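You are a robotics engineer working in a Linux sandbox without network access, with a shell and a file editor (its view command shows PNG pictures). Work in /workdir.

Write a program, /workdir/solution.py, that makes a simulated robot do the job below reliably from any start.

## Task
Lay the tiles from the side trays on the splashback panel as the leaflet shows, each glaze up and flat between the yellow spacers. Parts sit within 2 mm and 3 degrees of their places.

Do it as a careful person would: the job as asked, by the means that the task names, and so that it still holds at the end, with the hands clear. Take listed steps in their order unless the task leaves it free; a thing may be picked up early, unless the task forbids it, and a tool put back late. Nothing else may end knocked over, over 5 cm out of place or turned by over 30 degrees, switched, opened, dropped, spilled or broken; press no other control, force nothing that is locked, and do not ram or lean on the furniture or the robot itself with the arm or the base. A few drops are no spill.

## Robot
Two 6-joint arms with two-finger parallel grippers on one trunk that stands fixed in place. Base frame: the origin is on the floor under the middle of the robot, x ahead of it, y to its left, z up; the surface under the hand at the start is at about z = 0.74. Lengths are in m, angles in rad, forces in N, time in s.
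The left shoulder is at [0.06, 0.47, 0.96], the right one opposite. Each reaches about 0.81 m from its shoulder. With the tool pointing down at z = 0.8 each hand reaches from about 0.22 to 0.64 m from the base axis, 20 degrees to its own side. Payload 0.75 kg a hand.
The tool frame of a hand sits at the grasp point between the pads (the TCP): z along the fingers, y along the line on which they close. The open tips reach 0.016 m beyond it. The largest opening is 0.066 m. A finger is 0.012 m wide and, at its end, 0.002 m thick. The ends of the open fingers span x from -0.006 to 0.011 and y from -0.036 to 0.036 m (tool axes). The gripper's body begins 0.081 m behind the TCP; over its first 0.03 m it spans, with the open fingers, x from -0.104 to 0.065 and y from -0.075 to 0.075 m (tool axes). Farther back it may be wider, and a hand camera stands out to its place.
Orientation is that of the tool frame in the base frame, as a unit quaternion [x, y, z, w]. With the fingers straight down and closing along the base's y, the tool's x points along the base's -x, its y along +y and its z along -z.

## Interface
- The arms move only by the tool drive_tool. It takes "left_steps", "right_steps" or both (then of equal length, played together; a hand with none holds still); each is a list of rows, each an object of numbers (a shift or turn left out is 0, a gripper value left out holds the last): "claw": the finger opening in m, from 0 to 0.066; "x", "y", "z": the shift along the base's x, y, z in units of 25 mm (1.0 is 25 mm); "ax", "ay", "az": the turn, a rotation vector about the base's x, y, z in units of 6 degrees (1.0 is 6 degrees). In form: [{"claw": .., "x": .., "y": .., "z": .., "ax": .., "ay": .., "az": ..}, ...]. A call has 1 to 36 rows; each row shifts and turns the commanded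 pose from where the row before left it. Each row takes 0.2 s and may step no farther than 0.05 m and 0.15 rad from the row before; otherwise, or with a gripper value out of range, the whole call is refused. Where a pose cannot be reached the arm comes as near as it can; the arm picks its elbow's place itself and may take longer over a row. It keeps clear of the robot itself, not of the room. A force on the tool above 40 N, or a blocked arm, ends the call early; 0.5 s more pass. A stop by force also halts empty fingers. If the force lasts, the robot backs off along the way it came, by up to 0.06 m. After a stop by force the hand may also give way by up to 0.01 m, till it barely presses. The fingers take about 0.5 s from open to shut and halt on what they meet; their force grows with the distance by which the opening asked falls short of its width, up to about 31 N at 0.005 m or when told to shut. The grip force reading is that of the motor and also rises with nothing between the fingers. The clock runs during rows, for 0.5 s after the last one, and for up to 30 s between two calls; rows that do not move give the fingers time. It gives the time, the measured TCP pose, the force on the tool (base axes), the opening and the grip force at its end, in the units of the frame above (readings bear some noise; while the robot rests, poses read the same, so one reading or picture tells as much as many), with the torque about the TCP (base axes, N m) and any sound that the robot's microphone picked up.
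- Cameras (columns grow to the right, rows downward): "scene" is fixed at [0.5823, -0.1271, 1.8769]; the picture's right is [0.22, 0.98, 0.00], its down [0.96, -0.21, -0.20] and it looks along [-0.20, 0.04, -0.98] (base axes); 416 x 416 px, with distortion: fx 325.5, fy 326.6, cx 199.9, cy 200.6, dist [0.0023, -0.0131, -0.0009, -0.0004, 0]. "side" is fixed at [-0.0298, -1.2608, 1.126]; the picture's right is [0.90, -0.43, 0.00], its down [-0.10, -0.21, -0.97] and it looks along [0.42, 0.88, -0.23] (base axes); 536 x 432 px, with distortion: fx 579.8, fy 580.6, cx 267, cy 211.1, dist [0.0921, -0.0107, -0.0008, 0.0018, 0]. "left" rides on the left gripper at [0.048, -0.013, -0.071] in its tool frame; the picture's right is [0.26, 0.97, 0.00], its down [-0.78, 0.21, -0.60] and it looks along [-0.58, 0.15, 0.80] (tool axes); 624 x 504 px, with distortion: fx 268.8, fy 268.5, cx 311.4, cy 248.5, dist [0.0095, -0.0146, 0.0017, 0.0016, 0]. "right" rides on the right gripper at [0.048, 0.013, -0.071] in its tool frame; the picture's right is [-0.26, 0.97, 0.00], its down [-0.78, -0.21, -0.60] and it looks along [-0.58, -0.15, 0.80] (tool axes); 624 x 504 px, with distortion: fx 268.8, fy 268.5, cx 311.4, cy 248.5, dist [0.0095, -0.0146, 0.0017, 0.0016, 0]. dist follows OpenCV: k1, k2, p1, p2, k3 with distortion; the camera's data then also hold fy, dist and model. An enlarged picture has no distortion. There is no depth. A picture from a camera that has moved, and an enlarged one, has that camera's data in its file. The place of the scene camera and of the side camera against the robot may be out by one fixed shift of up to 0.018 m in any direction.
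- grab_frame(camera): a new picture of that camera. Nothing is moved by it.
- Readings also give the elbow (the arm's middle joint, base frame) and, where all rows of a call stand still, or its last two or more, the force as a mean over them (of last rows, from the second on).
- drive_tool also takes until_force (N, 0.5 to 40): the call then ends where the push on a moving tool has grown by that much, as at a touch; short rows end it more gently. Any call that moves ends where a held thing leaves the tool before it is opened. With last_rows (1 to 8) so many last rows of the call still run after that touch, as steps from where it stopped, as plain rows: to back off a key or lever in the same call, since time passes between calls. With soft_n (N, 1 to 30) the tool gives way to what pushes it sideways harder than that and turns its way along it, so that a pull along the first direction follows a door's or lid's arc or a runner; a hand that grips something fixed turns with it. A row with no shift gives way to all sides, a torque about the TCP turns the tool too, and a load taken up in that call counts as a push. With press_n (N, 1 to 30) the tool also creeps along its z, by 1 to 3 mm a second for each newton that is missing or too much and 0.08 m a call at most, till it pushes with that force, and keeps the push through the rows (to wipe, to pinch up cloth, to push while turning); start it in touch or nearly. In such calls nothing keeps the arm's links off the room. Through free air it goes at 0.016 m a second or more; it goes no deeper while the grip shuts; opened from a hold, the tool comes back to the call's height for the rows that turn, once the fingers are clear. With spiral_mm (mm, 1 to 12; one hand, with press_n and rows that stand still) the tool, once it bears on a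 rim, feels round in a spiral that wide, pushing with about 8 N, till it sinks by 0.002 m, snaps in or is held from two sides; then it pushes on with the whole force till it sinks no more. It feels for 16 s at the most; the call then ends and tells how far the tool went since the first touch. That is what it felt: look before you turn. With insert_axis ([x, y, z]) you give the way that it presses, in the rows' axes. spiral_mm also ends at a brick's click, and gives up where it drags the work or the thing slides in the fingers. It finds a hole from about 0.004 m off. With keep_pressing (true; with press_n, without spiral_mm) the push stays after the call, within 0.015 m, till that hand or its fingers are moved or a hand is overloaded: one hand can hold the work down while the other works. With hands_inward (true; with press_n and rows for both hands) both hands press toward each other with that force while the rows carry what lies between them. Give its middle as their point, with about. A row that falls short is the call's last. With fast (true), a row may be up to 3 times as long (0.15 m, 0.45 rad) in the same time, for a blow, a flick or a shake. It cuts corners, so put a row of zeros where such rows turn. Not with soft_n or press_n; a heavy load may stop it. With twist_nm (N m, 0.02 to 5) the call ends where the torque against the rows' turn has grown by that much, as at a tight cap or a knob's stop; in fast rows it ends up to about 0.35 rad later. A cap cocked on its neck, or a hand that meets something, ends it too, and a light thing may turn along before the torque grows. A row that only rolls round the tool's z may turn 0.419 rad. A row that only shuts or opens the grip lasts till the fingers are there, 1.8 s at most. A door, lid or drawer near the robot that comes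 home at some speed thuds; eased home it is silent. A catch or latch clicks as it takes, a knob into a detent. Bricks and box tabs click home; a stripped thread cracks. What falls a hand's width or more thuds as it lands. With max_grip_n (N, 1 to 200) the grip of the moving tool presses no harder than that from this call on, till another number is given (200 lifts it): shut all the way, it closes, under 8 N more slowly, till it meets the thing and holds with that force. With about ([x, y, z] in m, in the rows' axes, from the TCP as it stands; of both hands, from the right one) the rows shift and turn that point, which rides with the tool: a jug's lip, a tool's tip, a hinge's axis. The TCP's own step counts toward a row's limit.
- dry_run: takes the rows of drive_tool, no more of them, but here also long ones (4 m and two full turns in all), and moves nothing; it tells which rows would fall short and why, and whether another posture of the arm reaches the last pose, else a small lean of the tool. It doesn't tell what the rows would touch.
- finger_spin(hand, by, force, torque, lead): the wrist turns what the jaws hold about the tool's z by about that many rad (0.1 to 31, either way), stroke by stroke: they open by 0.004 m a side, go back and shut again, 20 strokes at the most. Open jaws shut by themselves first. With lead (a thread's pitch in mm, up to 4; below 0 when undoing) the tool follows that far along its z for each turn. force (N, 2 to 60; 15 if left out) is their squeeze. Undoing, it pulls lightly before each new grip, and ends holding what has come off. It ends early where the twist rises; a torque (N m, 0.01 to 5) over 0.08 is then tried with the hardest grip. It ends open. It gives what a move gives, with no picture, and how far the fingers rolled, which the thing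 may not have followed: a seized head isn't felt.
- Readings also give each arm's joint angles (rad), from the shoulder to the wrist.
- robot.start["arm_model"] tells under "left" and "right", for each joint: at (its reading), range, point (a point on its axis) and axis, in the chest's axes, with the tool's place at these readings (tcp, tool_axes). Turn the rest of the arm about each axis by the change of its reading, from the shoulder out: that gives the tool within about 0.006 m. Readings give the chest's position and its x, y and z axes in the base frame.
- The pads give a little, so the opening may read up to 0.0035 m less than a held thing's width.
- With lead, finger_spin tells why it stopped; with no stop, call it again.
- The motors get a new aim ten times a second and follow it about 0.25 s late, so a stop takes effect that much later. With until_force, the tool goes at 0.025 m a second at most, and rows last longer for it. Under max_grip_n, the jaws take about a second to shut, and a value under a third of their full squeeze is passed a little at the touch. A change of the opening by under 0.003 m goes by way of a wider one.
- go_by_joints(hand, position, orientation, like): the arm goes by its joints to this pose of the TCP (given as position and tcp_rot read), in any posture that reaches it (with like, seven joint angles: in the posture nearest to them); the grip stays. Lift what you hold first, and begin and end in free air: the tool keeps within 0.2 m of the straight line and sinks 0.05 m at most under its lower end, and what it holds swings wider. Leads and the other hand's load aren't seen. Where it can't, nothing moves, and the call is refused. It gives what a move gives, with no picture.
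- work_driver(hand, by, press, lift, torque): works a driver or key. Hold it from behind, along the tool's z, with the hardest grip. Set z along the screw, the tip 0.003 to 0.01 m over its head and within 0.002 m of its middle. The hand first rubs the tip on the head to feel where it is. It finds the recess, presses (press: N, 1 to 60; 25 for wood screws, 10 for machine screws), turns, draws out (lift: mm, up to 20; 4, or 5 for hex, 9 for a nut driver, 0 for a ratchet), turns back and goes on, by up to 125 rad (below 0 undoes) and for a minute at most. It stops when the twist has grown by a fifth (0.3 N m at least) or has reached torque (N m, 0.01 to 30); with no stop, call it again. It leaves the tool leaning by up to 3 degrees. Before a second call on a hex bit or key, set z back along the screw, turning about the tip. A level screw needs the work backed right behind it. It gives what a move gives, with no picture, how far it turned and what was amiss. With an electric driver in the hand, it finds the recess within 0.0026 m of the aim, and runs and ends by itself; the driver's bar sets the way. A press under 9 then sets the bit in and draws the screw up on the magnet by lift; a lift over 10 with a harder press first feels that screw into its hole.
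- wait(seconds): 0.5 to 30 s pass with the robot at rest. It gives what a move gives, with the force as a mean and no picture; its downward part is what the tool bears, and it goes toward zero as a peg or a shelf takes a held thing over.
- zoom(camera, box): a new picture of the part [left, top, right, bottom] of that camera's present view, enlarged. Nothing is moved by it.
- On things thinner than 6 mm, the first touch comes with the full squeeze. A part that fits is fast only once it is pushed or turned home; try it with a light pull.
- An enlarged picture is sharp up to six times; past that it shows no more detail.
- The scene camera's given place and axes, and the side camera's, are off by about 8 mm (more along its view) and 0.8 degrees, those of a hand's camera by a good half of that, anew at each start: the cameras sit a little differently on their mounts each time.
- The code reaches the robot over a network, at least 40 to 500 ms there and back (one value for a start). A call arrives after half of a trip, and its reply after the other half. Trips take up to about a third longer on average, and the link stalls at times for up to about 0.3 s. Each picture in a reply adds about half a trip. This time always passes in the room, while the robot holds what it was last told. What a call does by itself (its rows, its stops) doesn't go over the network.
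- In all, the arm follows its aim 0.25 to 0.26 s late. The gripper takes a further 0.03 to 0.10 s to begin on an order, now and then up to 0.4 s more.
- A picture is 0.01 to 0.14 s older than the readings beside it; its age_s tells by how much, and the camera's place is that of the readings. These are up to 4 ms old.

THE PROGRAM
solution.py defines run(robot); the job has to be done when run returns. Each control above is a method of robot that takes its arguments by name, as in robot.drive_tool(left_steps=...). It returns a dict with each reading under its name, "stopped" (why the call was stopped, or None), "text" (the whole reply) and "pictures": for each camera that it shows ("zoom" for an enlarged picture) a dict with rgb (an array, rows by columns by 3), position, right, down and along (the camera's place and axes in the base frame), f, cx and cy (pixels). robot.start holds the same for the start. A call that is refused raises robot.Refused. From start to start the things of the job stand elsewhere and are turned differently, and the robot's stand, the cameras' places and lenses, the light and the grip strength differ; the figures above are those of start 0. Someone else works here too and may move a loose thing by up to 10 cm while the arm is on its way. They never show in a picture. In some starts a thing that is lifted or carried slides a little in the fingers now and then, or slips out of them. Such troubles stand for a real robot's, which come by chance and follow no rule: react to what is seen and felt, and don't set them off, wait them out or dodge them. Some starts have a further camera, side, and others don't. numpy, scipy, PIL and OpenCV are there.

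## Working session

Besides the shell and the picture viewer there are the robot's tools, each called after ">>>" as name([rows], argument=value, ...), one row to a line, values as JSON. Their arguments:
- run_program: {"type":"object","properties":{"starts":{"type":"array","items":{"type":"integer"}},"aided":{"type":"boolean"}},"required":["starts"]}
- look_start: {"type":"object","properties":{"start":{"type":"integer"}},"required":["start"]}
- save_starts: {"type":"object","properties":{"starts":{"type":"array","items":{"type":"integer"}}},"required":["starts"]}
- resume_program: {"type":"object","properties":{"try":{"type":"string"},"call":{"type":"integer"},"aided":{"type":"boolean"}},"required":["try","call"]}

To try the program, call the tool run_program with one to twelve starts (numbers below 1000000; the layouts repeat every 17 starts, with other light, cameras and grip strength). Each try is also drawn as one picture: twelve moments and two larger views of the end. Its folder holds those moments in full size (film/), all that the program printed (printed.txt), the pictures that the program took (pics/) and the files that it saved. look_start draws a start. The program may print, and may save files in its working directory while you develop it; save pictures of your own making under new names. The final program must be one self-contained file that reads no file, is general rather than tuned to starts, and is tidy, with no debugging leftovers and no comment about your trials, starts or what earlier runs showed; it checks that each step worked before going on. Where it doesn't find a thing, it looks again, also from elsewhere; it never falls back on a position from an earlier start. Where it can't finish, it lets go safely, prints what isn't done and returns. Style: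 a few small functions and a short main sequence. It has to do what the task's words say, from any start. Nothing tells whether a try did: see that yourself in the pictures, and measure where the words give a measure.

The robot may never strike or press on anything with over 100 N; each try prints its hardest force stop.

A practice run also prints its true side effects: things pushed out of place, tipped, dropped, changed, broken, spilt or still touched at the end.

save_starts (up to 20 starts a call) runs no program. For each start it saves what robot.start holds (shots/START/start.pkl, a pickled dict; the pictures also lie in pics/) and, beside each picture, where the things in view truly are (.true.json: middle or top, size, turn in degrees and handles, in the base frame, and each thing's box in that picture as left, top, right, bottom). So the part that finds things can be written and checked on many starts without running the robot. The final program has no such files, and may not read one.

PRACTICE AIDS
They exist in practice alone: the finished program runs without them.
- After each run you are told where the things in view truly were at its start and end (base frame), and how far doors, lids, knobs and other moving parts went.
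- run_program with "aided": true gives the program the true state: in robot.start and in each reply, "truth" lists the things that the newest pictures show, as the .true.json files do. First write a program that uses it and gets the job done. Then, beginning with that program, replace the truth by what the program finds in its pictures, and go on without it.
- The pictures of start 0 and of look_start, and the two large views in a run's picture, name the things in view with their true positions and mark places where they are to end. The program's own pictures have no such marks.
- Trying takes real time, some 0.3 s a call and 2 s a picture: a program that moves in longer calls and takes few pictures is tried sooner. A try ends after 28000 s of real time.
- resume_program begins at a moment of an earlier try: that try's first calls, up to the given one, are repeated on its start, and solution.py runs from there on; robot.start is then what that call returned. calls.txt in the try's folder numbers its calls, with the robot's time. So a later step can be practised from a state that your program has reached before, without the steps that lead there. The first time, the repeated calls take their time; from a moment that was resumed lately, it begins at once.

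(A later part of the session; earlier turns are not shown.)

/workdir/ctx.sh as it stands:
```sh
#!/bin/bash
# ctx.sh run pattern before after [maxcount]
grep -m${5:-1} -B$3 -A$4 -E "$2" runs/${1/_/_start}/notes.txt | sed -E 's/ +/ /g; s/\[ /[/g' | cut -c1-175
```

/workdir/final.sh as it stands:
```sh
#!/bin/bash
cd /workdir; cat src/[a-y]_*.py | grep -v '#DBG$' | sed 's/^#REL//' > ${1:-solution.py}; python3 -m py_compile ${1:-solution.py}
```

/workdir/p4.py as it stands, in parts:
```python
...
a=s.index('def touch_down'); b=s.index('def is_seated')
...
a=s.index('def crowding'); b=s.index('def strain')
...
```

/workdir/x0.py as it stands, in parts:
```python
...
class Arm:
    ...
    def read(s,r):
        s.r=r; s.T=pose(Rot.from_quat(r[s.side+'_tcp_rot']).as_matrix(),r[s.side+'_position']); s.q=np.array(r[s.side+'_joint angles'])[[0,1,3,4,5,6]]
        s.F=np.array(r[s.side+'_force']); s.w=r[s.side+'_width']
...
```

```bash
cd /workdir; ./ctx.sh 038_107 "lost from sight" 8 10 | cut -c1-200; echo; ./ctx.sh 038_114 "lost from sight" 8 10 | cut -c1-200; echo;  ./ctx.sh 038_115 "lost from sight" 8 10 | cut -c1-200
```

```text
 held 0.98 0.00 [-0.06 -0.01 -0.01 -0.01 -0.03 -0. ] depth 5.6 0.0469
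 lay z 3.8 roll 0 panel 0.97 [0.99 0.95 114. ] [-0.42 -0.99 -1.05 -0.31 0.18 -0.14] aside 1.05 above -0.8 [-7.7, -12.1, 4.0] 1.204
 laid 0.99 0.99 panel 0.93 [1. 0.86 199. ] [0.04 -0.09 0.15 0.02 -0.07 0.06] white
MOVE (0, 3) white right direct [576. -413. 9.] lean 18 back 1 t 897.6
 spot 1.00 [0.95 0.79 0.41 0.13 -0.43 0.59] 0.29
 wide 0 0.00 0.00 [0.11 -0.04 0.13 -0.01 0.08 0.03]
 wide 1 0.00 0.00 [0.06 -0.02 0.05 0. -0. 0. ]
 pick 0.00 [-0.03 0.03 -0.04 -0. -0. -0. ] bare [84. 91. 90.] [81. 89. 87.] [95. 104. 103.] [-2.0, 0.0, 5.0]
TROUBLE a tile was lost from sight 907.6
survey 5 whi*0.666,-0.423(0.68 0.98 1.00) unshown []
MOVE (0, 3) white right direct [666. -423.5 18. ] lean 18 back 1 t 915.7
 examine 0 1.00 [0.49 1.36 -0.25 0.24 -0.47 -1.32]
 on panel [234.91 -214.8 -17.25 0.32 -0.43 16.66]
MOVE (0, 3) white right direct [666.05 -422.06 16.69] lean 18 back 1 t 930.9
 spot 1.00 [0.28 -0.15 -0.05 0.06 -0.26 0.05] 0.20
 pick 1.00 [0.42 -0.4 -0.15 0.1 -0.35 -0.01] white [90. 92. 89.] [69. 62. 53.] [164. 169. 163.] [2.2, 0.6, 4.2]
 pick 1.00 [0.02 -0.1 0.08 0.1 -0.16 0.17] white [77. 80. 77.] [58. 52. 45.] [140. 143. 138.] [-0.2, 0.1, 4.3]
 held 0.98 0.00 [0.13 -0.01 0.16 -0.17 0.07 -0. ] depth 4.0 0.0469
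 held 0.95 0.00 [-0.04 -0.01 -0. -0. 0. -0.01] depth 4.0 0.0469

 held 0.99 0.00 [-0.04 -0.04 0.01 -0. 0. 0.02] depth 4.1 0.0468
 lay z 2.5 roll 0 panel 0.97 [0.99 0.96 105. ] [-0.27 -0.67 -0.63 -0.1 0.08 -0.14] aside 0.73 above -0.5 [-3.5, -3.2, 3.2] 1.065
 laid 0.94 0.94 panel 0.95 [0.99 0.91 144. ] [-0.3 -0.54 -0.05 0.02 -0.17 -0. ] white
MOVE (2, 0) white right direct [423.5 -485.5 6. ] lean 14 back 2 t 262.2
 spot 1.00 [0.33 0.24 -0.23 0.57 0.48 1.37] 0.42
 wide 0 0.15 0.15 [0.42 0.27 0.48 -1.14 -0.11 1.03]
 wide 1 0.15 0.31 [0.44 0.22 0.46 -0.86 -0.02 0.81]
 pick 0.15 [-0.44 -0.04 -0.46 0.85 0.04 -0.8 ] bare [104. 118. 121.] [99. 113. 116.] [108. 124. 126.] [-0.7, -0.7, 4.3]
TROUBLE a tile was lost from sight 270.6
survey 13 whi*0.480,-0.473(0.66 1.05 1.00) unshown []
MOVE (2, 0) white right direct [480. -473. 9.] lean 18 back 1 t 276.9
 examine 0 1.00 [0.83 0.16 -0.59 0.36 -0.18 -0.03]
 on panel [74.67 -257.25 -17.59 0.37 -0.15 9.02]
MOVE (2, 0) white right direct [480.8 -472.71 8.98] lean 18 back 1 t 288.6
 spot 1.00 [0.09 0.05 -0.01 -0.17 -0.06 -0.07] 0.22
 pick 1.00 [0.08 0.19 -0.85 0.12 -0. 0.05] white [69. 78. 81.] [54. 54. 48.] [160. 172. 174.] [2.5, 0.4, 5.4]
 pick 1.00 [0.07 0.15 0.13 -0.01 -0.24 -0.03] white [63. 71. 74.] [49. 49. 44.] [162. 175. 176.] [0.1, -0.2, 5.3]
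 held 0.98 0.00 [0.15 -0.04 0.32 -0.01 -0.03 -0.22] depth 5.2 0.0468
 held 0.95 0.00 [-0.05 0.07 0. -0.04 0.01 0. ] depth 5.2 0.0468

 held 0.84 0.97 [-0.04 0.01 -0. 0.02 -0.03 0.01] depth 4.2 0.047
 lay z 2.5 roll 0 panel 0.92 [0.96 0.88 72. ] [-0.46 -0.45 0.22 -0.2 0.06 -0.07] aside 0.49 above 0.3 [-0.8, -1.1, 3.5] 1.179
 laid 1.00 1.00 panel 0.89 [0.99 0.78 78. ] [-0.2 -0.1 -0.14 0.02 0.1 -0.05] white
MOVE (2, 2) white right direct [598.5 -464. 57. ] lean 18 back 1 t 307.9
 spot 1.00 [0.69 0.08 -1.86 1.23 -0.4 -0.51] 1.19
 wide 0 0.04 0.01 [2.77 2.25 1.3 0.08 0.55 0.35]
 wide 1 0.04 0.08 [-0.19 0.12 -0.22 0.02 0.01 -0.03]
 pick 0.04 [0.21 0.12 0.2 -0.03 -0.01 0.05] bare [131. 137. 131.] [130. 134. 129.] [125. 132. 125.] [-0.9, 0.0, 3.9]
TROUBLE a tile was lost from sight 325.2
survey 15 whi*0.564,-0.384(0.49 1.04 0.98) unshown []
MOVE (2, 2) white right direct [564. -384.5 -33. ] lean 18 back 1 t 332.6
 examine 0 1.00 [2.1 -3.59 -1.74 0.46 0.63 -1.85]
 on panel [145.95 -170.2 -18.74 0.63 0.48 -34.46]
MOVE (2, 2) white right direct [563.81 -388.66 -34.85] lean 18 back 1 t 345.1
 spot 1.00 [0.21 0.21 -0.09 -0.1 -0.09 -0.08] 0.73
 pick 1.00 [-0.07 -0.26 -0.02 0.38 0.22 0.02] white [79. 80. 75.] [64. 55. 45.] [146. 146. 136.] [-2.6, -0.7, 4.5]
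 pick 1.00 [0.02 0.36 0.06 0.24 -0.08 0.21] white [74. 74. 70.] [59. 52. 43.] [136. 135. 126.] [-0.2, -0.3, 4.0]
 held 1.00 0.00 [0.02 0. 0.15 -0.25 0. 0.03] depth 5.0 0.047
 held 0.97 0.00 [-0.03 0.02 -0.02 -0.02 0.02 -0.05] depth 5.0 0.047
```

```bash
cd /workdir; ./final.sh; cat > lint.py <<'EOF'
import ast, re, sys, collections
src=open(sys.argv[1] if len(sys.argv)>1 else 'solution.py').read(); tree=ast.parse(src)
print('lines',src.count('\n'),'longest',max(map(len,src.splitlines())))
words=collections.Counter()
for n in ast.walk(tree):
    if isinstance(n,ast.Name) and isinstance(n.ctx,ast.Load): words[n.id]+=1
    if isinstance(n,ast.Attribute) and isinstance(n.ctx,ast.Load): words[n.attr]+=1
fns=[n for n in ast.walk(tree) if isinstance(n,ast.FunctionDef)]
print('functions',len(fns),'longest',sorted(((f.end_lineno-f.lineno+1,f.name) for f in fns),reverse=True)[:8])
for n in ast.walk(tree):
    if isinstance(n,(ast.FunctionDef,ast.ClassDef)) and not words[n.name] and not n.name.startswith('__'): print('unused def',n.name)
    if isinstance(n,ast.Attribute) and isinstance(n.ctx,ast.Store) and not words[n.attr]: print('unused attr',n.attr,n.lineno)
for n in tree.body:
    if isinstance(n,ast.Assign):
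        for t in ast.walk(n.targets[0]):
            if isinstance(t,ast.Name) and not words[t.id]: print('unused const',t.id)
for f in fns:
    loads={n.id for n in ast.walk(f) if isinstance(n,ast.Name) and isinstance(n.ctx,ast.Load)}
    stores={n.id for n in ast.walk(f) if isinstance(n,ast.Name) and isinstance(n.ctx,ast.Store)}|{a.arg for a in f.args.args}
    for s in stores-loads-{'_','self'}: print('unused local',f.name,s)
import builtins
top={n.name for n in tree.body if isinstance(n,(ast.FunctionDef,ast.ClassDef))}|{t.id for n in tree.body if isinstance(n,ast.Assign) for t in ast.walk(n) if isinstance(t,ast.Name) and isinstance(t.ctx,ast.Store)}|{'np','cv2','Rotation','itertools','contextlib'}|set(dir(builtins))
for f in [n for n in tree.body if isinstance(n,(ast.FunctionDef,ast.ClassDef))]:
    local={n.id for n in ast.walk(f) if isinstance(n,ast.Name) and isinstance(n.ctx,ast.Store)}|{n.arg for n in ast.walk(f) if isinstance(n,ast.arg)}|{n.name for n in ast.walk(f) if isinstance(n,(ast.FunctionDef,ast.ExceptHandler))}
    for n in ast.walk(f):
        if isinstance(n,ast.Name) and isinstance(n.ctx,ast.Load) and n.id not in local|top: print('undefined',f.name,n.id)
print([l for l in src.splitlines() if re.search(r'DBG|REL\b|note\(|open\(|pickle|print\(',l)])
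EOF
python3 lint.py; grep -n "REL" src/*.py
```

```text
lines 1569 longest 120
functions 155 longest [(26, 'search_tile'), (25, 'square_scores'), (25, 'fit_fingers'), (24, 'next_move'), (23, 'bring_tile'), (20, 'survey'), (20, 'find_panel'), (19, 'steep_tiles')]
unused def run
['        print("Not done: %d tiles are not laid, as %s." % (40 - len(site.laid), trouble))', '        print("Not done: the %s tile of row %d, column %d." % (site.colours[cell], *cell))']
src/h_job.py:386:#REL        except Trouble:
```

```bash
cd /workdir; cat dev.py | head -60; cat sab6.py; cat sab4.py
```

```text
import glob,pickle,time,json,sys
for _f in sorted(glob.glob('/workdir/src/[a-y]_*.py')): exec(compile(open(_f).read(),_f,'exec'))
np.set_printoptions(precision=2,suppress=True,linewidth=200)
def canvas(v,S=2): return cv2.resize(np.clip(v.rgb[:,:,::-1],0,255).astype(np.uint8),None,fx=S,fy=S,interpolation=cv2.INTER_CUBIC)
def poly(im,U,col,S=2,closed=True):
    if abs(U).max()<5000: cv2.polylines(im,[(((U+.5)*S-.5)*16).astype(np.int32)],closed,col,1,cv2.LINE_AA,4)
def dots(im,U,col,S=2,r=14):
    for u in U: cv2.circle(im,tuple((((u+.5)*S-.5)*16).astype(int)),r,col,-1,cv2.LINE_AA,4)
def grid(ims,cols,out='v/a.png'):
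    h=max(i.shape[0] for i in ims); w=max(i.shape[1] for i in ims)
    ims=[np.pad(i,((0,h-i.shape[0]),(0,w-i.shape[1]),(0,0))) for i in ims]
    while len(ims)%cols: ims.append(ims[0]*0)
    cv2.imwrite(out,np.vstack([np.hstack(ims[i:i+cols]) for i in range(0,len(ims),cols)]))
U6=np.array([1e3]*3+[57.3]*3)
def load(run):
    L=pickle.load(open(glob.glob(run+'/log.pkl')[0],'rb'))
    return L
def view_of(e):
    p=dict(e['pic']); p['rgb']=cv2.imdecode(p['rgb'],1); v=View(p); v.T=e['VT']; v.hidden=cv2.imdecode(e['hidden'],0).astype(np.float32); return v

# dev only: drops tiles on their way, near rims and the panel's edge, and recovers them
_tiles_for = Site.tiles_for
GIVEN_UP = []
def only_strays(self, colour):
    tiles = _tiles_for(self, colour)
    tiles = [t for t in tiles if all(apart(t.place, g) > 0.02 for g in GIVEN_UP)] or tiles
    return [t for t in tiles if t.stray] or tiles
Site.tiles_for = only_strays
def drop_one(site, arms, cell, dice):
    arm, tile, place, grip, direct = next_move(site, arms, cell, site.colours[cell])
    if tile.stray: return None
    for other in arms:
        if other is not arm: other.park()
    approach(site, arm, tile, place, grip); pick(site, arm, tile, place, grip)
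    goal = site.panel @ cell_pose(cell) if direct else site.free_spot()
    g = inv(arm.mount @ arm.held)
    path = arm.route(arm.true_pose(), raised(goal @ g, carry_rise(goal)))
    mode = dice.choice(["rim", "rim", "edge", "edge", "any", "corner"])
    for _ in range(400):
        i = dice.integers(len(path) - 1) if len(path) > 1 else 0
        T = path[i] @ inv(g)
        T = pose(np.r_[dice.normal(0, .02, 2), dice.uniform(0, .008)]) @ T @ pose(R=rot(dice.normal(0, 1, 3) * [5 * DEG, 10 * DEG, 10 * DEG]))
        if mode == "corner":
            tray, half = min(site.trays, key=lambda t: apart(t[0], place))
            c = min(apply(tray, ring(1, 0) * [*(half - .028), 0]), key=lambda c: norm(c - place[:3, 3]))
            T = pose(c - place[:3, 3] + np.r_[dice.normal(0, .002, 2), 0.02]) @ place
            if _ > 30: mode = "rim"
        X = T[:3, 3]
        ok = {"rim": site.off_rims(X) < .034, "edge": -.01 < site.off_panel(X) < .04}.get(mode, True)
        low = apply(T, BODY)[:, 2].min()
        if ok and arm.room(T @ g) > 0 and (low > .778 or mode == "corner"): break
    arm.travel(T @ g); arm.grip(0.064); arm.lift(0.03)
    say("DROPPED", mode, X * 1e3)
    return mode, X
def lay_all(site, arms):
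    dice = np.random.default_rng(int(site.panel[0, 3] * 1e6) + SEED)
    out = []
    for cell in list(site.colours):
        site.patience = 100
        if cell in site.laid: continue
        try:
            r = drop_one(site, arms, cell, dice)
        except Trouble as t:
            say("sab trouble", t); r = "own", np.zeros(3)
        n0 = len(LOG)
        if r: look_again(site, arms, site.colours[cell])
        fill(site, arms, cell)
        used = 100 - site.patience
        say("RESULT", cell, r and r[0], used, cell in site.laid, "log", n0, len(LOG))
        out.append("%s%d%s" % (r[0][0] if r else "-", used, "" if cell in site.laid else "FAIL"))
        if cell not in site.laid: GIVEN_UP.extend(t.place for t in site.loose if t.stray and (t.failed or t.unclear))
        if used == 0:
            for e in LOG[n0:]: e["pic"] = e["hidden"] = None
    clear_hands(site, arms); site.survey()
    print(" ".join(out))
SEED = 0

# dev only: stands tiles on edge, to practise the recovery
_lay_all = lay_all
def stand(site, arms, goal, name):
    options = [(best_move(site, arm, t, goal), arm, t) for arm in arms for t in site.loose if not t.stray and t.colour == name]
    (cost, place, grip), arm, tile = min(options, key=lambda o: o[0][0])
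    if cost == np.inf: return False
    for other in arms:
        if other is not arm: other.park()
    approach(site, arm, tile, place, grip); pick(site, arm, tile, place, grip)
    g = goal @ inv(arm.mount @ arm.held)
    arm.lift(0.05); arm.travel(raised(g, 0.05)); arm.settle(g, 2, rise=0.015); arm.grip(OPEN); site.loose.remove(tile); arm.lift(0.06)
    say("STOOD", name, apply(goal, [0, 0, THICK / 2]) * 1e3); return place
def upright(x, y, z, yaw, tilt):
    T = flat(x, y, 0, yaw) @ pose(R=rot([0, tilt * DEG, 0]))
    return raised(T, z + 1 * MM - apply(T, BODY)[:, 2].min())
def lay_all(site, arms):
    dice = np.random.default_rng(int(site.panel[0, 3] * 1e6))
    front = site.free_spot()[0, 3]
    freed = []
    def tries(make, name):
        for _ in range(12):
            try: r = stand(site, arms, make(), name)
            except Trouble as t:
                say("sab trouble", t); clear_hands(site, arms); site.survey(); return
            if r is not False: freed.append(r); return
    tries(lambda: upright(front + dice.uniform(-.04, .01), dice.uniform(-.2, -.1), TABLE_Z, -dice.uniform(40, 120) * DEG, 90), "white")
    tries(lambda: upright(front + dice.uniform(-.04, .01), dice.uniform(.06, .16), TABLE_Z, dice.uniform(40, 120) * DEG, 90), "black")
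    if freed: tries(lambda: upright(*freed[0][:2, 3], TRAY_Z, -dice.uniform(60, 130) * DEG, 90), "white")
    side = apply(site.panel, [dice.uniform(0, .03), 8 * PITCH + .015 + .016, 0])
    tries(lambda: upright(*side[:2], TABLE_Z, dice.uniform(85, 95) * DEG, dice.uniform(65, 75)), "blue")
    clear_hands(site, arms)
    LOG[:] = [e for e in LOG if e["tag"] == "survey"][:6]
    look_again(site, arms, "white")
    order = [c for c in site.colours if c[0] == 2][:3] + [(1, 5), (1, 4)]
    for cell in order:
        fill(site, arms, cell)
    clear_hands(site, arms); site.survey()
    print("loose", len(site.loose), "stray", [(t.colour, t.steep) for t in site.loose if t.stray])
    site.colours = {}
```

>>> run_program(starts=[119,120,121,122,123,124,125,126,127,128,129,130])

```text
start 119: the program ran to its end; ended at 1103 s after 567 calls; force stops 0; side effects: none; picture: runs/039_start119/film.png
truly, at the start (base frame, m): small black tile middle [0.517, 0.326, 0.749], turned -76.0 degrees; small black tile middle [0.446, 0.31, 0.749], turned -77.0 degrees; small black tile middle [0.376, 0.293, 0.749], turned -77.0 degrees; small blue tile middle [0.5, 0.395, 0.749], turned -80.0 degrees; small blue tile middle [0.43, 0.379, 0.749], turned -78.0 degrees; small blue tile middle [0.361, 0.363, 0.749], turned -76.0 degrees; small white tile middle [0.621, -0.478, 0.749], turned -77.0 degrees; small white tile middle [0.55, -0.495, 0.749], turned -77.0 degrees; small white tile middle [0.482, -0.512, 0.749], turned -79.0 degrees; small white tile middle [0.411, -0.528, 0.749], turned -79.0 degrees; small white tile middle [0.603, -0.408, 0.749], turned -74.0 degrees; small white tile middle [0.532, -0.425, 0.749], turned -77.0 degrees; small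 white tile middle [0.465, -0.442, 0.749], turned -75.0 degrees; small white tile middle [0.395, -0.459, 0.749], turned -78.0 degrees; small white tile middle [0.586, -0.34, 0.749], turned -76.0 degrees; small white tile middle [0.517, -0.357, 0.749], turned -75.0 degrees
truly, at the end (base frame, m): small black tile middle [0.496, -0.087, 0.766], turned 0.0 degrees; small black tile middle [0.495, 0.015, 0.766], turned -90.0 degrees; small black tile middle [0.495, -0.191, 0.766], turned 0.0 degrees; small blue tile middle [0.496, -0.035, 0.766], turned -90.0 degrees; small blue tile middle [0.496, 0.068, 0.766], turned 0.0 degrees; small blue tile middle [0.496, -0.138, 0.766], turned -90.0 degrees; small white tile middle [0.547, 0.015, 0.766], turned 0.0 degrees; small white tile middle [0.547, -0.087, 0.766], turned -90.0 degrees; small white tile middle [0.445, 0.015, 0.766], turned 0.0 degrees; small white tile middle [0.444, -0.087, 0.766], turned -90.0 degrees; small white tile middle [0.547, -0.035, 0.766], turned 0.0 degrees; small white tile middle [0.547, -0.138, 0.766], turned -90.0 degrees; small white tile middle [0.443, -0.036, 0.766], turned -90.0 degrees; small white tile middle [0.444, -0.138, 0.766], turned 0.0 degrees; small white tile middle [0.547, 0.067, 0.766], turned -90.0 degrees; small white tile middle [0.547, -0.191, 0.766], turned -90.0 degrees

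start 120: the program ran to its end; ended at 931 s after 505 calls; force stops 0; side effects: none; picture: runs/039_start120/film.png
truly, at the start (base frame, m): small black tile middle [0.49, 0.291, 0.749], turned -96.0 degrees; small black tile middle [0.417, 0.301, 0.749], turned -97.0 degrees; small black tile middle [0.346, 0.31, 0.749], turned -98.0 degrees; small blue tile middle [0.498, 0.362, 0.749], turned -100.0 degrees; small blue tile middle [0.426, 0.372, 0.749], turned -98.0 degrees; small blue tile middle [0.357, 0.381, 0.749], turned -97.0 degrees; small white tile middle [0.667, -0.528, 0.749], turned -10.0 degrees; small white tile middle [0.602, -0.511, 0.749], turned -100.0 degrees; small white tile middle [0.533, -0.5, 0.749], turned -101.0 degrees; small white tile middle [0.461, -0.488, 0.749], turned -102.0 degrees; small white tile middle [0.684, -0.451, 0.749], turned -96.0 degrees; small white tile middle [0.613, -0.44, 0.749], turned -100.0 degrees; small white tile middle [0.544, -0.429, 0.749], turned -97.0 degrees; small white tile middle [0.473, -0.417, 0.749], turned -101.0 degrees; small white tile middle [0.695, -0.382, 0.749], turned -98.0 degrees; small white tile middle [0.625, -0.37, 0.749], turned -98.0 degrees
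truly, at the end (base frame, m): small black tile middle [0.495, 0.015, 0.766], turned -180.0 degrees; small black tile middle [0.496, -0.087, 0.766], turned -90.0 degrees; small black tile middle [0.495, -0.191, 0.766], turned -180.0 degrees; small blue tile middle [0.496, -0.035, 0.766], turned -180.0 degrees; small blue tile middle [0.495, 0.067, 0.766], turned -179.0 degrees; small blue tile middle [0.495, -0.138, 0.766], turned 180.0 degrees; small white tile middle [0.547, -0.087, 0.766], turned 0.0 degrees; small white tile middle [0.546, -0.191, 0.766], turned -90.0 degrees; small white tile middle [0.444, 0.067, 0.766], turned -89.0 degrees; small white tile middle [0.444, -0.191, 0.766], turned -90.0 degrees; small white tile middle [0.547, 0.015, 0.766], turned -90.0 degrees; small white tile middle [0.547, -0.138, 0.766], turned -90.0 degrees; small white tile middle [0.444, -0.087, 0.766], turned -90.0 degrees; small white tile middle [0.444, -0.138, 0.766], turned -90.0 degrees; small white tile middle [0.547, -0.035, 0.766], turned -90.0 degrees; small white tile middle [0.547, 0.067, 0.766], turned -90.0 degrees

start 121: the program ran to its end; ended at 1206 s after 554 calls; force stops 0; side effects: none; picture: runs/039_start121/film.png
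truly, at the start (base frame, m): small black tile middle [0.54, 0.361, 0.749], turned -103.0 degrees; small black tile middle [0.469, 0.379, 0.749], turned -104.0 degrees; small black tile middle [0.399, 0.397, 0.749], turned -105.0 degrees; small blue tile middle [0.556, 0.43, 0.749], turned -107.0 degrees; small blue tile middle [0.487, 0.448, 0.749], turned -105.0 degrees; small blue tile middle [0.418, 0.465, 0.749], turned -103.0 degrees; small white tile middle [0.675, -0.423, 0.749], turned -74.0 degrees; small white tile middle [0.605, -0.444, 0.749], turned -74.0 degrees; small white tile middle [0.538, -0.465, 0.749], turned -76.0 degrees; small white tile middle [0.468, -0.485, 0.749], turned -76.0 degrees; small white tile middle [0.653, -0.355, 0.749], turned -71.0 degrees; small white tile middle [0.584, -0.376, 0.749], turned -74.0 degrees; small white tile middle [0.517, -0.396, 0.749], turned -72.0 degrees; small white tile middle [0.448, -0.416, 0.749], turned -75.0 degrees; small white tile middle [0.633, -0.288, 0.749], turned -73.0 degrees; small white tile middle [0.568, -0.294, 0.749], turned 25.0 degrees
truly, at the end (base frame, m): small black tile middle [0.496, -0.037, 0.766], turned -90.0 degrees; small black tile middle [0.496, 0.065, 0.766], turned -90.0 degrees; small black tile middle [0.495, -0.141, 0.766], turned -180.0 degrees; small blue tile middle [0.495, 0.014, 0.766], turned -90.0 degrees; small blue tile middle [0.496, -0.088, 0.766], turned -90.0 degrees; small blue tile middle [0.495, 0.118, 0.766], turned -90.0 degrees; small white tile middle [0.547, -0.037, 0.766], turned -90.0 degrees; small white tile middle [0.547, 0.065, 0.766], turned -90.0 degrees; small white tile middle [0.444, -0.037, 0.766], turned -90.0 degrees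; small white tile middle [0.444, 0.066, 0.766], turned -90.0 degrees; small white tile middle [0.547, -0.088, 0.766], turned -90.0 degrees; small white tile middle [0.547, -0.141, 0.766], turned -90.0 degrees; small white tile middle [0.445, 0.014, 0.766], turned 0.0 degrees; small white tile middle [0.444, -0.141, 0.766], turned -90.0 degrees; small white tile middle [0.547, 0.014, 0.766], turned -90.0 degrees; small white tile middle [0.547, 0.117, 0.766], turned 90.0 degrees

start 122: the program ran to its end; ended at 975 s after 512 calls; force stops 0; side effects: none; picture: runs/039_start122/film.png
truly, at the start (base frame, m): small black tile middle [0.576, 0.302, 0.749], turned -88.0 degrees; small black tile middle [0.504, 0.3, 0.749], turned -89.0 degrees; small black tile middle [0.431, 0.299, 0.749], turned -89.0 degrees; small blue tile middle [0.574, 0.373, 0.749], turned -92.0 degrees; small blue tile middle [0.502, 0.372, 0.749], turned -90.0 degrees; small blue tile middle [0.431, 0.37, 0.749], turned -88.0 degrees; small white tile middle [0.553, -0.533, 0.749], turned -109.0 degrees; small white tile middle [0.484, -0.51, 0.749], turned -109.0 degrees; small white tile middle [0.417, -0.488, 0.749], turned -111.0 degrees; small white tile middle [0.348, -0.465, 0.749], turned -111.0 degrees; small white tile middle [0.574, -0.464, 0.749], turned -106.0 degrees; small white tile middle [0.506, -0.442, 0.749], turned -109.0 degrees; small white tile middle [0.439, -0.419, 0.749], turned -107.0 degrees; small white tile middle [0.371, -0.397, 0.749], turned -110.0 degrees; small white tile middle [0.613, -0.391, 0.749], turned 81.0 degrees; small white tile middle [0.529, -0.375, 0.749], turned -107.0 degrees
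truly, at the end (base frame, m): small black tile middle [0.496, 0.015, 0.766], turned -90.0 degrees; small black tile middle [0.496, -0.087, 0.766], turned -90.0 degrees; small black tile middle [0.496, -0.191, 0.766], turned -90.0 degrees; small blue tile middle [0.495, -0.035, 0.766], turned -90.0 degrees; small blue tile middle [0.495, 0.068, 0.766], turned -90.0 degrees; small blue tile middle [0.496, -0.138, 0.766], turned -90.0 degrees; small white tile middle [0.547, 0.015, 0.766], turned 0.0 degrees; small white tile middle [0.547, -0.138, 0.766], turned -90.0 degrees; small white tile middle [0.444, -0.138, 0.766], turned -180.0 degrees; small white tile middle [0.444, -0.191, 0.766], turned -180.0 degrees; small white tile middle [0.547, 0.067, 0.766], turned -90.0 degrees; small white tile middle [0.547, -0.087, 0.766], turned -90.0 degrees; small white tile middle [0.444, -0.035, 0.766], turned -90.0 degrees; small white tile middle [0.445, -0.087, 0.766], turned -90.0 degrees; small white tile middle [0.445, 0.015, 0.766], turned 90.0 degrees; small white tile middle [0.547, -0.035, 0.766], turned -90.0 degrees

start 123: the program ran to its end; ended at 1156 s after 523 calls; force stops 1, the hardest at 40 N; side effects: none; picture: runs/039_start123/film.png
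truly, at the start (base frame, m): small black tile middle [0.572, 0.373, 0.749], turned -61.0 degrees; small black tile middle [0.508, 0.34, 0.749], turned -62.0 degrees; small black tile middle [0.444, 0.306, 0.749], turned -63.0 degrees; small blue tile middle [0.539, 0.436, 0.749], turned -65.0 degrees; small blue tile middle [0.475, 0.403, 0.749], turned -63.0 degrees; small blue tile middle [0.412, 0.37, 0.749], turned -62.0 degrees; small white tile middle [0.755, -0.467, 0.749], turned -90.0 degrees; small white tile middle [0.683, -0.468, 0.749], turned -90.0 degrees; small white tile middle [0.612, -0.469, 0.749], turned -91.0 degrees; small white tile middle [0.54, -0.469, 0.749], turned -92.0 degrees; small white tile middle [0.753, -0.395, 0.749], turned -86.0 degrees; small white tile middle [0.681, -0.396, 0.749], turned -90.0 degrees; small white tile middle [0.611, -0.397, 0.749], turned -87.0 degrees; small white tile middle [0.539, -0.398, 0.749], turned -91.0 degrees; small white tile middle [0.752, -0.325, 0.749], turned -88.0 degrees; small white tile middle [0.681, -0.326, 0.749], turned -88.0 degrees
truly, at the end (base frame, m): small black tile middle [0.496, 0.016, 0.766], turned -90.0 degrees; small black tile middle [0.496, -0.087, 0.766], turned -90.0 degrees; small black tile middle [0.495, -0.191, 0.766], turned -90.0 degrees; small blue tile middle [0.496, 0.068, 0.766], turned -90.0 degrees; small blue tile middle [0.496, -0.035, 0.766], turned -90.0 degrees; small blue tile middle [0.496, -0.138, 0.766], turned -90.0 degrees; small white tile middle [0.444, -0.191, 0.766], turned -90.0 degrees; small white tile middle [0.547, -0.087, 0.766], turned -90.0 degrees; small white tile middle [0.444, 0.016, 0.766], turned -90.0 degrees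; small white tile middle [0.444, -0.087, 0.766], turned -90.0 degrees; small white tile middle [0.444, -0.138, 0.766], turned -90.0 degrees; small white tile middle [0.547, 0.068, 0.766], turned -90.0 degrees; small white tile middle [0.547, -0.191, 0.766], turned -90.0 degrees; small white tile middle [0.444, -0.035, 0.766], turned -90.0 degrees; small white tile middle [0.547, 0.016, 0.766], turned -90.0 degrees; small white tile middle [0.547, -0.035, 0.766], turned -90.0 degrees

start 124: the program ran to its end; ended at 1465 s after 687 calls; force stops 0; side effects: none; picture: runs/039_start124/film.png
truly, at the start (base frame, m): small black tile middle [0.613, 0.326, 0.749], turned -75.0 degrees; small black tile middle [0.541, 0.295, 0.749], turned 89.0 degrees; small black tile middle [0.472, 0.292, 0.749], turned -77.0 degrees; small blue tile middle [0.596, 0.395, 0.749], turned -79.0 degrees; small blue tile middle [0.526, 0.379, 0.749], turned -77.0 degrees; small blue tile middle [0.441, 0.365, 0.749], turned -100.0 degrees; small white tile middle [0.713, -0.47, 0.749], turned -83.0 degrees; small white tile middle [0.641, -0.48, 0.749], turned -83.0 degrees; small white tile middle [0.571, -0.491, 0.749], turned -84.0 degrees; small white tile middle [0.499, -0.5, 0.749], turned -85.0 degrees; small white tile middle [0.702, -0.399, 0.749], turned -79.0 degrees; small white tile middle [0.63, -0.41, 0.749], turned -83.0 degrees; small white tile middle [0.561, -0.419, 0.749], turned -80.0 degrees; small white tile middle [0.49, -0.429, 0.749], turned -84.0 degrees; small white tile middle [0.692, -0.33, 0.749], turned -81.0 degrees; small white tile middle [0.621, -0.34, 0.749], turned -81.0 degrees
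truly, at the end (base frame, m): small black tile middle [0.495, 0.015, 0.766], turned -90.0 degrees; small black tile middle [0.495, -0.191, 0.766], turned 0.0 degrees; small black tile middle [0.495, -0.087, 0.766], turned -90.0 degrees; small blue tile middle [0.496, -0.035, 0.766], turned -90.0 degrees; small blue tile middle [0.495, 0.068, 0.766], turned -90.0 degrees; small blue tile middle [0.496, -0.138, 0.766], turned -90.0 degrees; small white tile middle [0.547, -0.035, 0.766], turned -90.0 degrees; small white tile middle [0.547, 0.067, 0.766], turned -90.0 degrees; small white tile middle [0.547, -0.191, 0.766], turned -90.0 degrees; small white tile middle [0.444, -0.138, 0.766], turned -90.0 degrees; small white tile middle [0.547, -0.088, 0.766], turned -90.0 degrees; small white tile middle [0.547, -0.138, 0.766], turned -90.0 degrees; small white tile middle [0.444, -0.035, 0.766], turned -90.0 degrees; small white tile middle [0.444, -0.191, 0.766], turned -90.0 degrees; small white tile middle [0.547, 0.016, 0.766], turned -90.0 degrees; small white tile middle [0.444, 0.068, 0.766], turned 0.0 degrees

start 125: the program ran to its end; ended at 913 s after 516 calls; force stops 0; side effects: none; picture: runs/039_start125/film.png
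truly, at the start (base frame, m): small black tile middle [0.536, 0.349, 0.749], turned -103.0 degrees; small black tile middle [0.467, 0.352, 0.749], turned -19.0 degrees; small black tile middle [0.395, 0.384, 0.749], turned -104.0 degrees; small blue tile middle [0.552, 0.418, 0.749], turned -107.0 degrees; small blue tile middle [0.483, 0.436, 0.749], turned -105.0 degrees; small blue tile middle [0.414, 0.453, 0.749], turned -103.0 degrees; small white tile middle [0.668, -0.404, 0.749], turned -76.0 degrees; small white tile middle [0.598, -0.422, 0.749], turned -77.0 degrees; small white tile middle [0.53, -0.439, 0.749], turned -78.0 degrees; small white tile middle [0.459, -0.456, 0.749], turned -79.0 degrees; small white tile middle [0.65, -0.335, 0.749], turned -73.0 degrees; small white tile middle [0.58, -0.352, 0.749], turned -77.0 degrees; small white tile middle [0.512, -0.369, 0.749], turned -74.0 degrees; small white tile middle [0.442, -0.387, 0.749], turned -78.0 degrees; small white tile middle [0.633, -0.267, 0.749], turned -75.0 degrees; small white tile middle [0.563, -0.284, 0.749], turned -75.0 degrees
truly, at the end (base frame, m): small black tile middle [0.495, 0.065, 0.766], turned -90.0 degrees; small black tile middle [0.496, -0.037, 0.766], turned -90.0 degrees; small black tile middle [0.495, -0.141, 0.766], turned 180.0 degrees; small blue tile middle [0.496, 0.015, 0.766], turned -180.0 degrees; small blue tile middle [0.495, 0.117, 0.766], turned -90.0 degrees; small blue tile middle [0.496, -0.088, 0.766], turned 180.0 degrees; small white tile middle [0.547, 0.066, 0.766], turned -90.0 degrees; small white tile middle [0.547, 0.015, 0.766], turned 0.0 degrees; small white tile middle [0.445, 0.015, 0.766], turned 0.0 degrees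; small white tile middle [0.444, -0.037, 0.766], turned -89.0 degrees; small white tile middle [0.547, 0.117, 0.766], turned -90.0 degrees; small white tile middle [0.548, -0.088, 0.766], turned -90.0 degrees; small white tile middle [0.444, 0.065, 0.766], turned -90.0 degrees; small white tile middle [0.444, -0.141, 0.766], turned -90.0 degrees; small white tile middle [0.547, -0.037, 0.766], turned -90.0 degrees; small white tile middle [0.547, -0.141, 0.766], turned -90.0 degrees

start 126: the program ran to its end; ended at 800 s after 467 calls; force stops 0; side effects: none; picture: runs/039_start126/film.png
truly, at the start (base frame, m): small black tile middle [0.526, 0.317, 0.749], turned -60.0 degrees; small black tile middle [0.462, 0.282, 0.749], turned -61.0 degrees; small black tile middle [0.399, 0.248, 0.749], turned -62.0 degrees; small blue tile middle [0.495, 0.396, 0.749], turned -25.0 degrees; small blue tile middle [0.433, 0.355, 0.749], turned -60.0 degrees; small blue tile middle [0.366, 0.311, 0.749], turned -61.0 degrees; small white tile middle [0.69, -0.511, 0.749], turned -70.0 degrees; small white tile middle [0.628, -0.55, 0.749], turned 152.0 degrees; small white tile middle [0.556, -0.56, 0.749], turned -72.0 degrees; small white tile middle [0.487, -0.584, 0.749], turned -73.0 degrees; small white tile middle [0.664, -0.444, 0.749], turned -67.0 degrees; small white tile middle [0.596, -0.469, 0.749], turned -71.0 degrees; small white tile middle [0.531, -0.492, 0.749], turned -68.0 degrees; small white tile middle [0.463, -0.517, 0.749], turned -72.0 degrees; small white tile middle [0.654, -0.362, 0.749], turned -155.0 degrees; small white tile middle [0.573, -0.402, 0.749], turned -69.0 degrees
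truly, at the end (base frame, m): small black tile middle [0.495, -0.034, 0.766], turned -90.0 degrees; small black tile middle [0.496, -0.137, 0.766], turned -90.0 degrees; small black tile middle [0.495, -0.241, 0.766], turned -90.0 degrees; small blue tile middle [0.495, 0.018, 0.766], turned -90.0 degrees; small blue tile middle [0.495, -0.085, 0.766], turned -90.0 degrees; small blue tile middle [0.496, -0.188, 0.766], turned -90.0 degrees; small white tile middle [0.547, -0.085, 0.766], turned -90.0 degrees; small white tile middle [0.548, -0.034, 0.766], turned 180.0 degrees; small white tile middle [0.444, -0.034, 0.766], turned -90.0 degrees; small white tile middle [0.444, -0.137, 0.766], turned -90.0 degrees; small white tile middle [0.547, 0.017, 0.766], turned -90.0 degrees; small white tile middle [0.547, -0.188, 0.766], turned -90.0 degrees; small white tile middle [0.444, 0.017, 0.766], turned 1.0 degrees; small white tile middle [0.444, -0.188, 0.766], turned -90.0 degrees; small white tile middle [0.547, -0.137, 0.766], turned 180.0 degrees; small white tile middle [0.547, -0.241, 0.766], turned -90.0 degrees

start 127: the program ran to its end; ended at 2517 s after 1385 calls; force stops 0; side effects: none; picture: runs/039_start127/film.png
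truly, at the start (base frame, m): small black tile middle [0.61, 0.374, 0.749], turned -66.0 degrees; small black tile middle [0.543, 0.346, 0.749], turned -67.0 degrees; small black tile middle [0.466, 0.306, 0.749], turned -97.0 degrees; small blue tile middle [0.582, 0.439, 0.749], turned -70.0 degrees; small blue tile middle [0.515, 0.412, 0.749], turned -68.0 degrees; small blue tile middle [0.45, 0.385, 0.749], turned -67.0 degrees; small white tile middle [0.592, -0.46, 0.749], turned -68.0 degrees; small white tile middle [0.524, -0.488, 0.749], turned -68.0 degrees; small white tile middle [0.46, -0.516, 0.749], turned -70.0 degrees; small white tile middle [0.392, -0.543, 0.749], turned -70.0 degrees; small white tile middle [0.563, -0.394, 0.749], turned -65.0 degrees; small white tile middle [0.496, -0.422, 0.749], turned -69.0 degrees; small white tile middle [0.432, -0.449, 0.749], turned -66.0 degrees; small white tile middle [0.365, -0.477, 0.749], turned -69.0 degrees; small white tile middle [0.536, -0.33, 0.749], turned -67.0 degrees; small white tile middle [0.47, -0.357, 0.749], turned -66.0 degrees
truly, at the end (base frame, m): small black tile middle [0.495, 0.016, 0.766], turned -90.0 degrees; small black tile middle [0.495, -0.088, 0.766], turned -90.0 degrees; small black tile middle [0.496, -0.191, 0.766], turned -90.0 degrees; small blue tile middle [0.496, -0.035, 0.766], turned -90.0 degrees; small blue tile middle [0.495, 0.067, 0.766], turned -90.0 degrees; small blue tile middle [0.496, -0.138, 0.766], turned -90.0 degrees; small white tile middle [0.547, -0.035, 0.766], turned -90.0 degrees; small white tile middle [0.196, 0.549, 0.764], turned 139.0 degrees; small white tile middle [0.547, -0.191, 0.766], turned -90.0 degrees; small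 white tile middle [0.444, -0.087, 0.766], turned 0.0 degrees; small white tile middle [0.548, 0.015, 0.766], turned 0.0 degrees; small white tile middle [0.547, 0.068, 0.766], turned -90.0 degrees; small white tile middle [0.444, -0.035, 0.766], turned 0.0 degrees; small white tile middle [0.444, 0.067, 0.766], turned 0.0 degrees; small white tile middle [0.547, -0.087, 0.766], turned -90.0 degrees; small white tile middle [0.547, -0.138, 0.766], turned -90.0 degrees
Not done: the white tile of row 0, column 0.

start 128: the program ran to its end; ended at 885 s after 501 calls; force stops 0; side effects: none; picture: runs/039_start128/film.png
truly, at the start (base frame, m): small black tile middle [0.507, 0.331, 0.749], turned 94.0 degrees; small black tile middle [0.431, 0.33, 0.749], turned -80.0 degrees; small black tile middle [0.359, 0.318, 0.749], turned -81.0 degrees; small blue tile middle [0.486, 0.423, 0.749], turned 133.0 degrees; small blue tile middle [0.419, 0.401, 0.749], turned -81.0 degrees; small blue tile middle [0.349, 0.389, 0.749], turned -80.0 degrees; small white tile middle [0.636, -0.53, 0.749], turned -104.0 degrees; small white tile middle [0.565, -0.512, 0.749], turned -105.0 degrees; small white tile middle [0.497, -0.496, 0.749], turned -106.0 degrees; small white tile middle [0.426, -0.477, 0.749], turned -107.0 degrees; small white tile middle [0.652, -0.46, 0.749], turned -101.0 degrees; small white tile middle [0.581, -0.443, 0.749], turned -105.0 degrees; small white tile middle [0.514, -0.426, 0.749], turned -102.0 degrees; small white tile middle [0.444, -0.408, 0.749], turned -106.0 degrees; small white tile middle [0.669, -0.392, 0.749], turned -103.0 degrees; small white tile middle [0.608, -0.364, 0.749], turned 82.0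 degrees
truly, at the end (base frame, m): small black tile middle [0.496, 0.015, 0.766], turned 90.0 degrees; small black tile middle [0.496, -0.087, 0.766], turned -90.0 degrees; small black tile middle [0.495, -0.191, 0.766], turned -90.0 degrees; small blue tile middle [0.496, -0.035, 0.766], turned 90.0 degrees; small blue tile middle [0.496, 0.067, 0.766], turned -90.0 degrees; small blue tile middle [0.495, -0.138, 0.766], turned 0.0 degrees; small white tile middle [0.547, -0.087, 0.766], turned -90.0 degrees; small white tile middle [0.547, -0.138, 0.766], turned -90.0 degrees; small white tile middle [0.444, 0.067, 0.766], turned -90.0 degrees; small white tile middle [0.444, -0.191, 0.766], turned -90.0 degrees; small white tile middle [0.547, 0.015, 0.766], turned -90.0 degrees; small white tile middle [0.547, 0.067, 0.766], turned -90.0 degrees; small white tile middle [0.444, -0.087, 0.766], turned -90.0 degrees; small white tile middle [0.444, -0.138, 0.766], turned -90.0 degrees; small white tile middle [0.547, -0.035, 0.766], turned -90.0 degrees; small white tile middle [0.444, -0.035, 0.766], turned 0.0 degrees

start 129: the program ran to its end; ended at 1267 s after 576 calls; force stops 0; side effects: none; picture: runs/039_start129/film.png
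truly, at the start (base frame, m): small black tile middle [0.565, 0.294, 0.749], turned -34.0 degrees; small black tile middle [0.492, 0.338, 0.749], turned -108.0 degrees; small black tile middle [0.423, 0.36, 0.749], turned -109.0 degrees; small blue tile middle [0.582, 0.383, 0.749], turned -111.0 degrees; small blue tile middle [0.514, 0.405, 0.749], turned -109.0 degrees; small blue tile middle [0.447, 0.427, 0.749], turned -107.0 degrees; small white tile middle [0.582, -0.479, 0.749], turned -87.0 degrees; small white tile middle [0.509, -0.484, 0.749], turned -87.0 degrees; small white tile middle [0.439, -0.489, 0.749], turned -88.0 degrees; small white tile middle [0.366, -0.493, 0.749], turned -89.0 degrees; small white tile middle [0.576, -0.408, 0.749], turned -83.0 degrees; small white tile middle [0.503, -0.413, 0.749], turned -87.0 degrees; small white tile middle [0.434, -0.417, 0.749], turned -84.0 degrees; small white tile middle [0.362, -0.422, 0.749], turned -88.0 degrees; small white tile middle [0.585, -0.328, 0.749], turned 144.0 degrees; small white tile middle [0.5, -0.342, 0.749], turned -85.0 degrees
truly, at the end (base frame, m): small black tile middle [0.495, 0.015, 0.766], turned 90.0 degrees; small black tile middle [0.496, -0.087, 0.766], turned -90.0 degrees; small black tile middle [0.495, -0.191, 0.766], turned 180.0 degrees; small blue tile middle [0.496, -0.035, 0.766], turned -90.0 degrees; small blue tile middle [0.495, 0.067, 0.766], turned -90.0 degrees; small blue tile middle [0.496, -0.138, 0.766], turned -180.0 degrees; small white tile middle [0.547, 0.015, 0.766], turned 0.0 degrees; small white tile middle [0.547, -0.191, 0.766], turned -90.0 degrees; small white tile middle [0.444, -0.087, 0.766], turned -180.0 degrees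; small white tile middle [0.444, -0.191, 0.766], turned -180.0 degrees; small white tile middle [0.547, -0.087, 0.766], turned -90.0 degrees; small white tile middle [0.547, -0.138, 0.766], turned -90.0 degrees; small white tile middle [0.444, 0.015, 0.766], turned 0.0 degrees; small white tile middle [0.444, -0.138, 0.766], turned -180.0 degrees; small white tile middle [0.547, -0.035, 0.766], turned 180.0 degrees; small white tile middle [0.546, 0.067, 0.766], turned -90.0 degrees

start 130: the program ran to its end; ended at 1155 s after 516 calls; force stops 0; side effects: none; picture: runs/039_start130/film.png
truly, at the start (base frame, m): small black tile middle [0.614, 0.365, 0.749], turned -72.0 degrees; small black tile middle [0.544, 0.344, 0.749], turned -73.0 degrees; small black tile middle [0.455, 0.325, 0.749], turned -71.0 degrees; small blue tile middle [0.593, 0.433, 0.749], turned -76.0 degrees; small blue tile middle [0.524, 0.412, 0.749], turned -74.0 degrees; small blue tile middle [0.456, 0.392, 0.749], turned -73.0 degrees; small white tile middle [0.54, -0.502, 0.749], turned -109.0 degrees; small white tile middle [0.471, -0.479, 0.749], turned -110.0 degrees; small white tile middle [0.404, -0.456, 0.749], turned -111.0 degrees; small white tile middle [0.336, -0.432, 0.749], turned -112.0 degrees; small white tile middle [0.562, -0.434, 0.749], turned -106.0 degrees; small white tile middle [0.493, -0.411, 0.749], turned -110.0 degrees; small white tile middle [0.427, -0.388, 0.749], turned -107.0 degrees; small white tile middle [0.359, -0.364, 0.749], turned -111.0 degrees; small white tile middle [0.585, -0.368, 0.749], turned -108.0 degrees; small white tile middle [0.519, -0.327, 0.749], turned -106.0 degrees
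truly, at the end (base frame, m): small black tile middle [0.496, 0.015, 0.766], turned -90.0 degrees; small black tile middle [0.496, -0.087, 0.766], turned -90.0 degrees; small black tile middle [0.495, -0.191, 0.766], turned -90.0 degrees; small blue tile middle [0.496, -0.035, 0.766], turned -90.0 degrees; small blue tile middle [0.495, 0.067, 0.766], turned -90.0 degrees; small blue tile middle [0.495, -0.138, 0.766], turned -90.0 degrees; small white tile middle [0.548, -0.087, 0.766], turned -90.0 degrees; small white tile middle [0.444, -0.036, 0.766], turned -91.0 degrees; small white tile middle [0.444, -0.138, 0.766], turned 180.0 degrees; small white tile middle [0.444, -0.191, 0.766], turned -180.0 degrees; small white tile middle [0.547, 0.067, 0.766], turned -90.0 degrees; small white tile middle [0.547, -0.035, 0.766], turned -90.0 degrees; small white tile middle [0.444, 0.015, 0.766], turned -90.0 degrees; small white tile middle [0.444, -0.088, 0.766], turned -90.0 degrees; small white tile middle [0.547, 0.015, 0.766], turned -90.0 degrees; small white tile middle [0.547, -0.191, 0.766], turned 180.0 degrees
```

View /workdir/runs/039_start127/film.png

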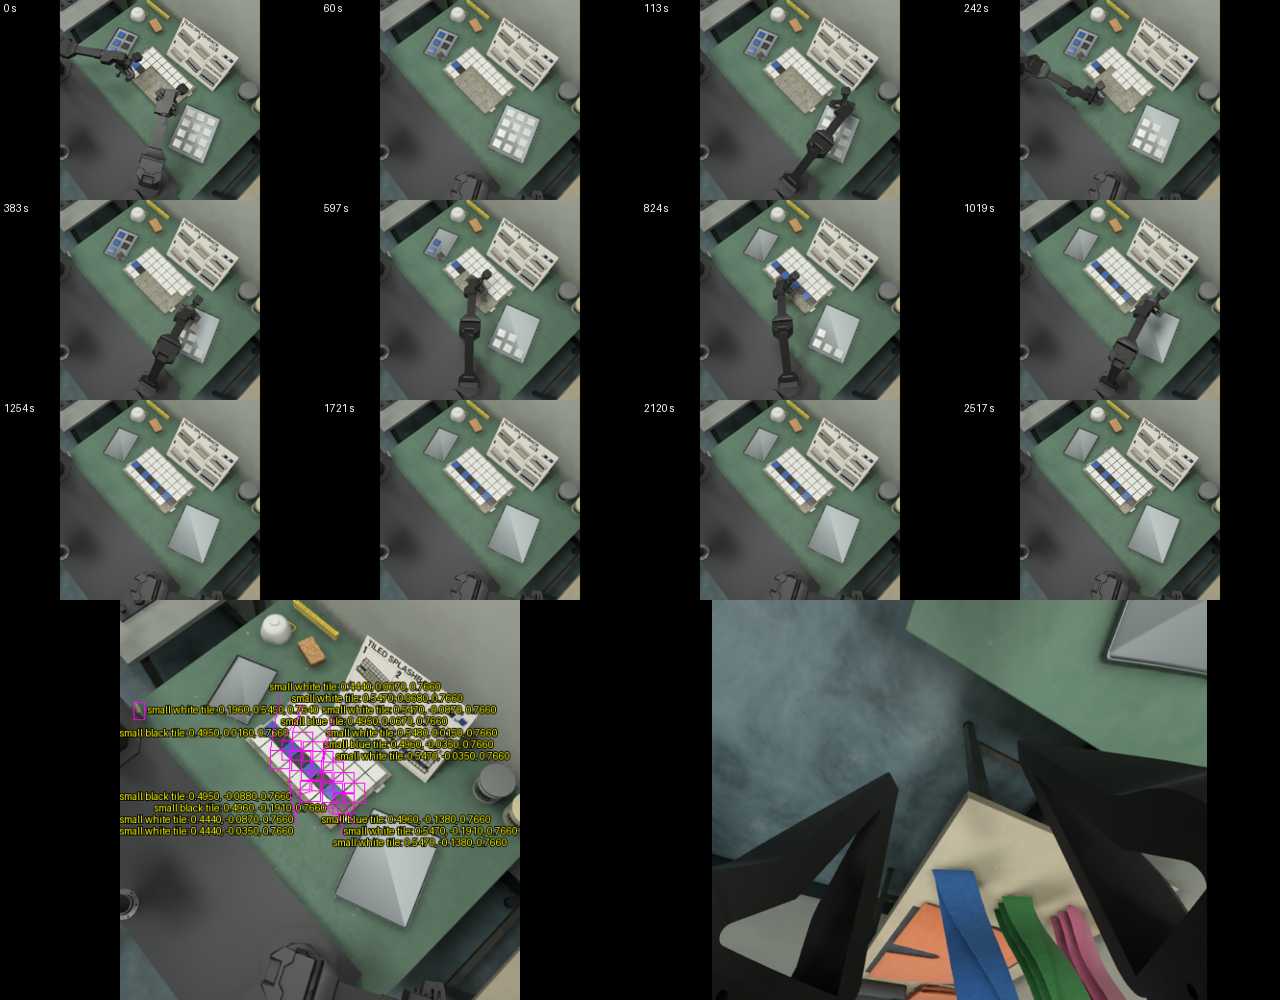

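```bash
cd /workdir/runs/039_start127; ls; ls pics | wc -l; ls pics | head -20; ls film; grep -n -i -E "left the tool|stopped|blocked" calls.txt | cut -c1-220 | head -30; head -5 calls.txt | cut -c1-300
```

```text
calls.txt
film
film.png
pics
printed.txt
solution.py
1338
000_left.json
000_left.png
000_right.json
000_right.png
000_scene.json
000_scene.png
000_side.json
000_side.png
007_zoom.json
007_zoom.png
011_zoom.json
011_zoom.png
013_zoom.json
013_zoom.png
016_right.json
016_right.png
023_zoom.json
023_zoom.png
025_zoom.json
025_zoom.png
00_0s.png
01_60s.png
02_113s.png
03_242s.png
04_383s.png
05_597s.png
06_824s.png
07_1019s.png
08_1254s.png
09_1721s.png
10_2120s.png
11_2517s.png
1 1.4 s drive_tool
2 6.6 s drive_tool
3 8.0 s drive_tool
4 14.4 s drive_tool
5 14.5 s zoom
```

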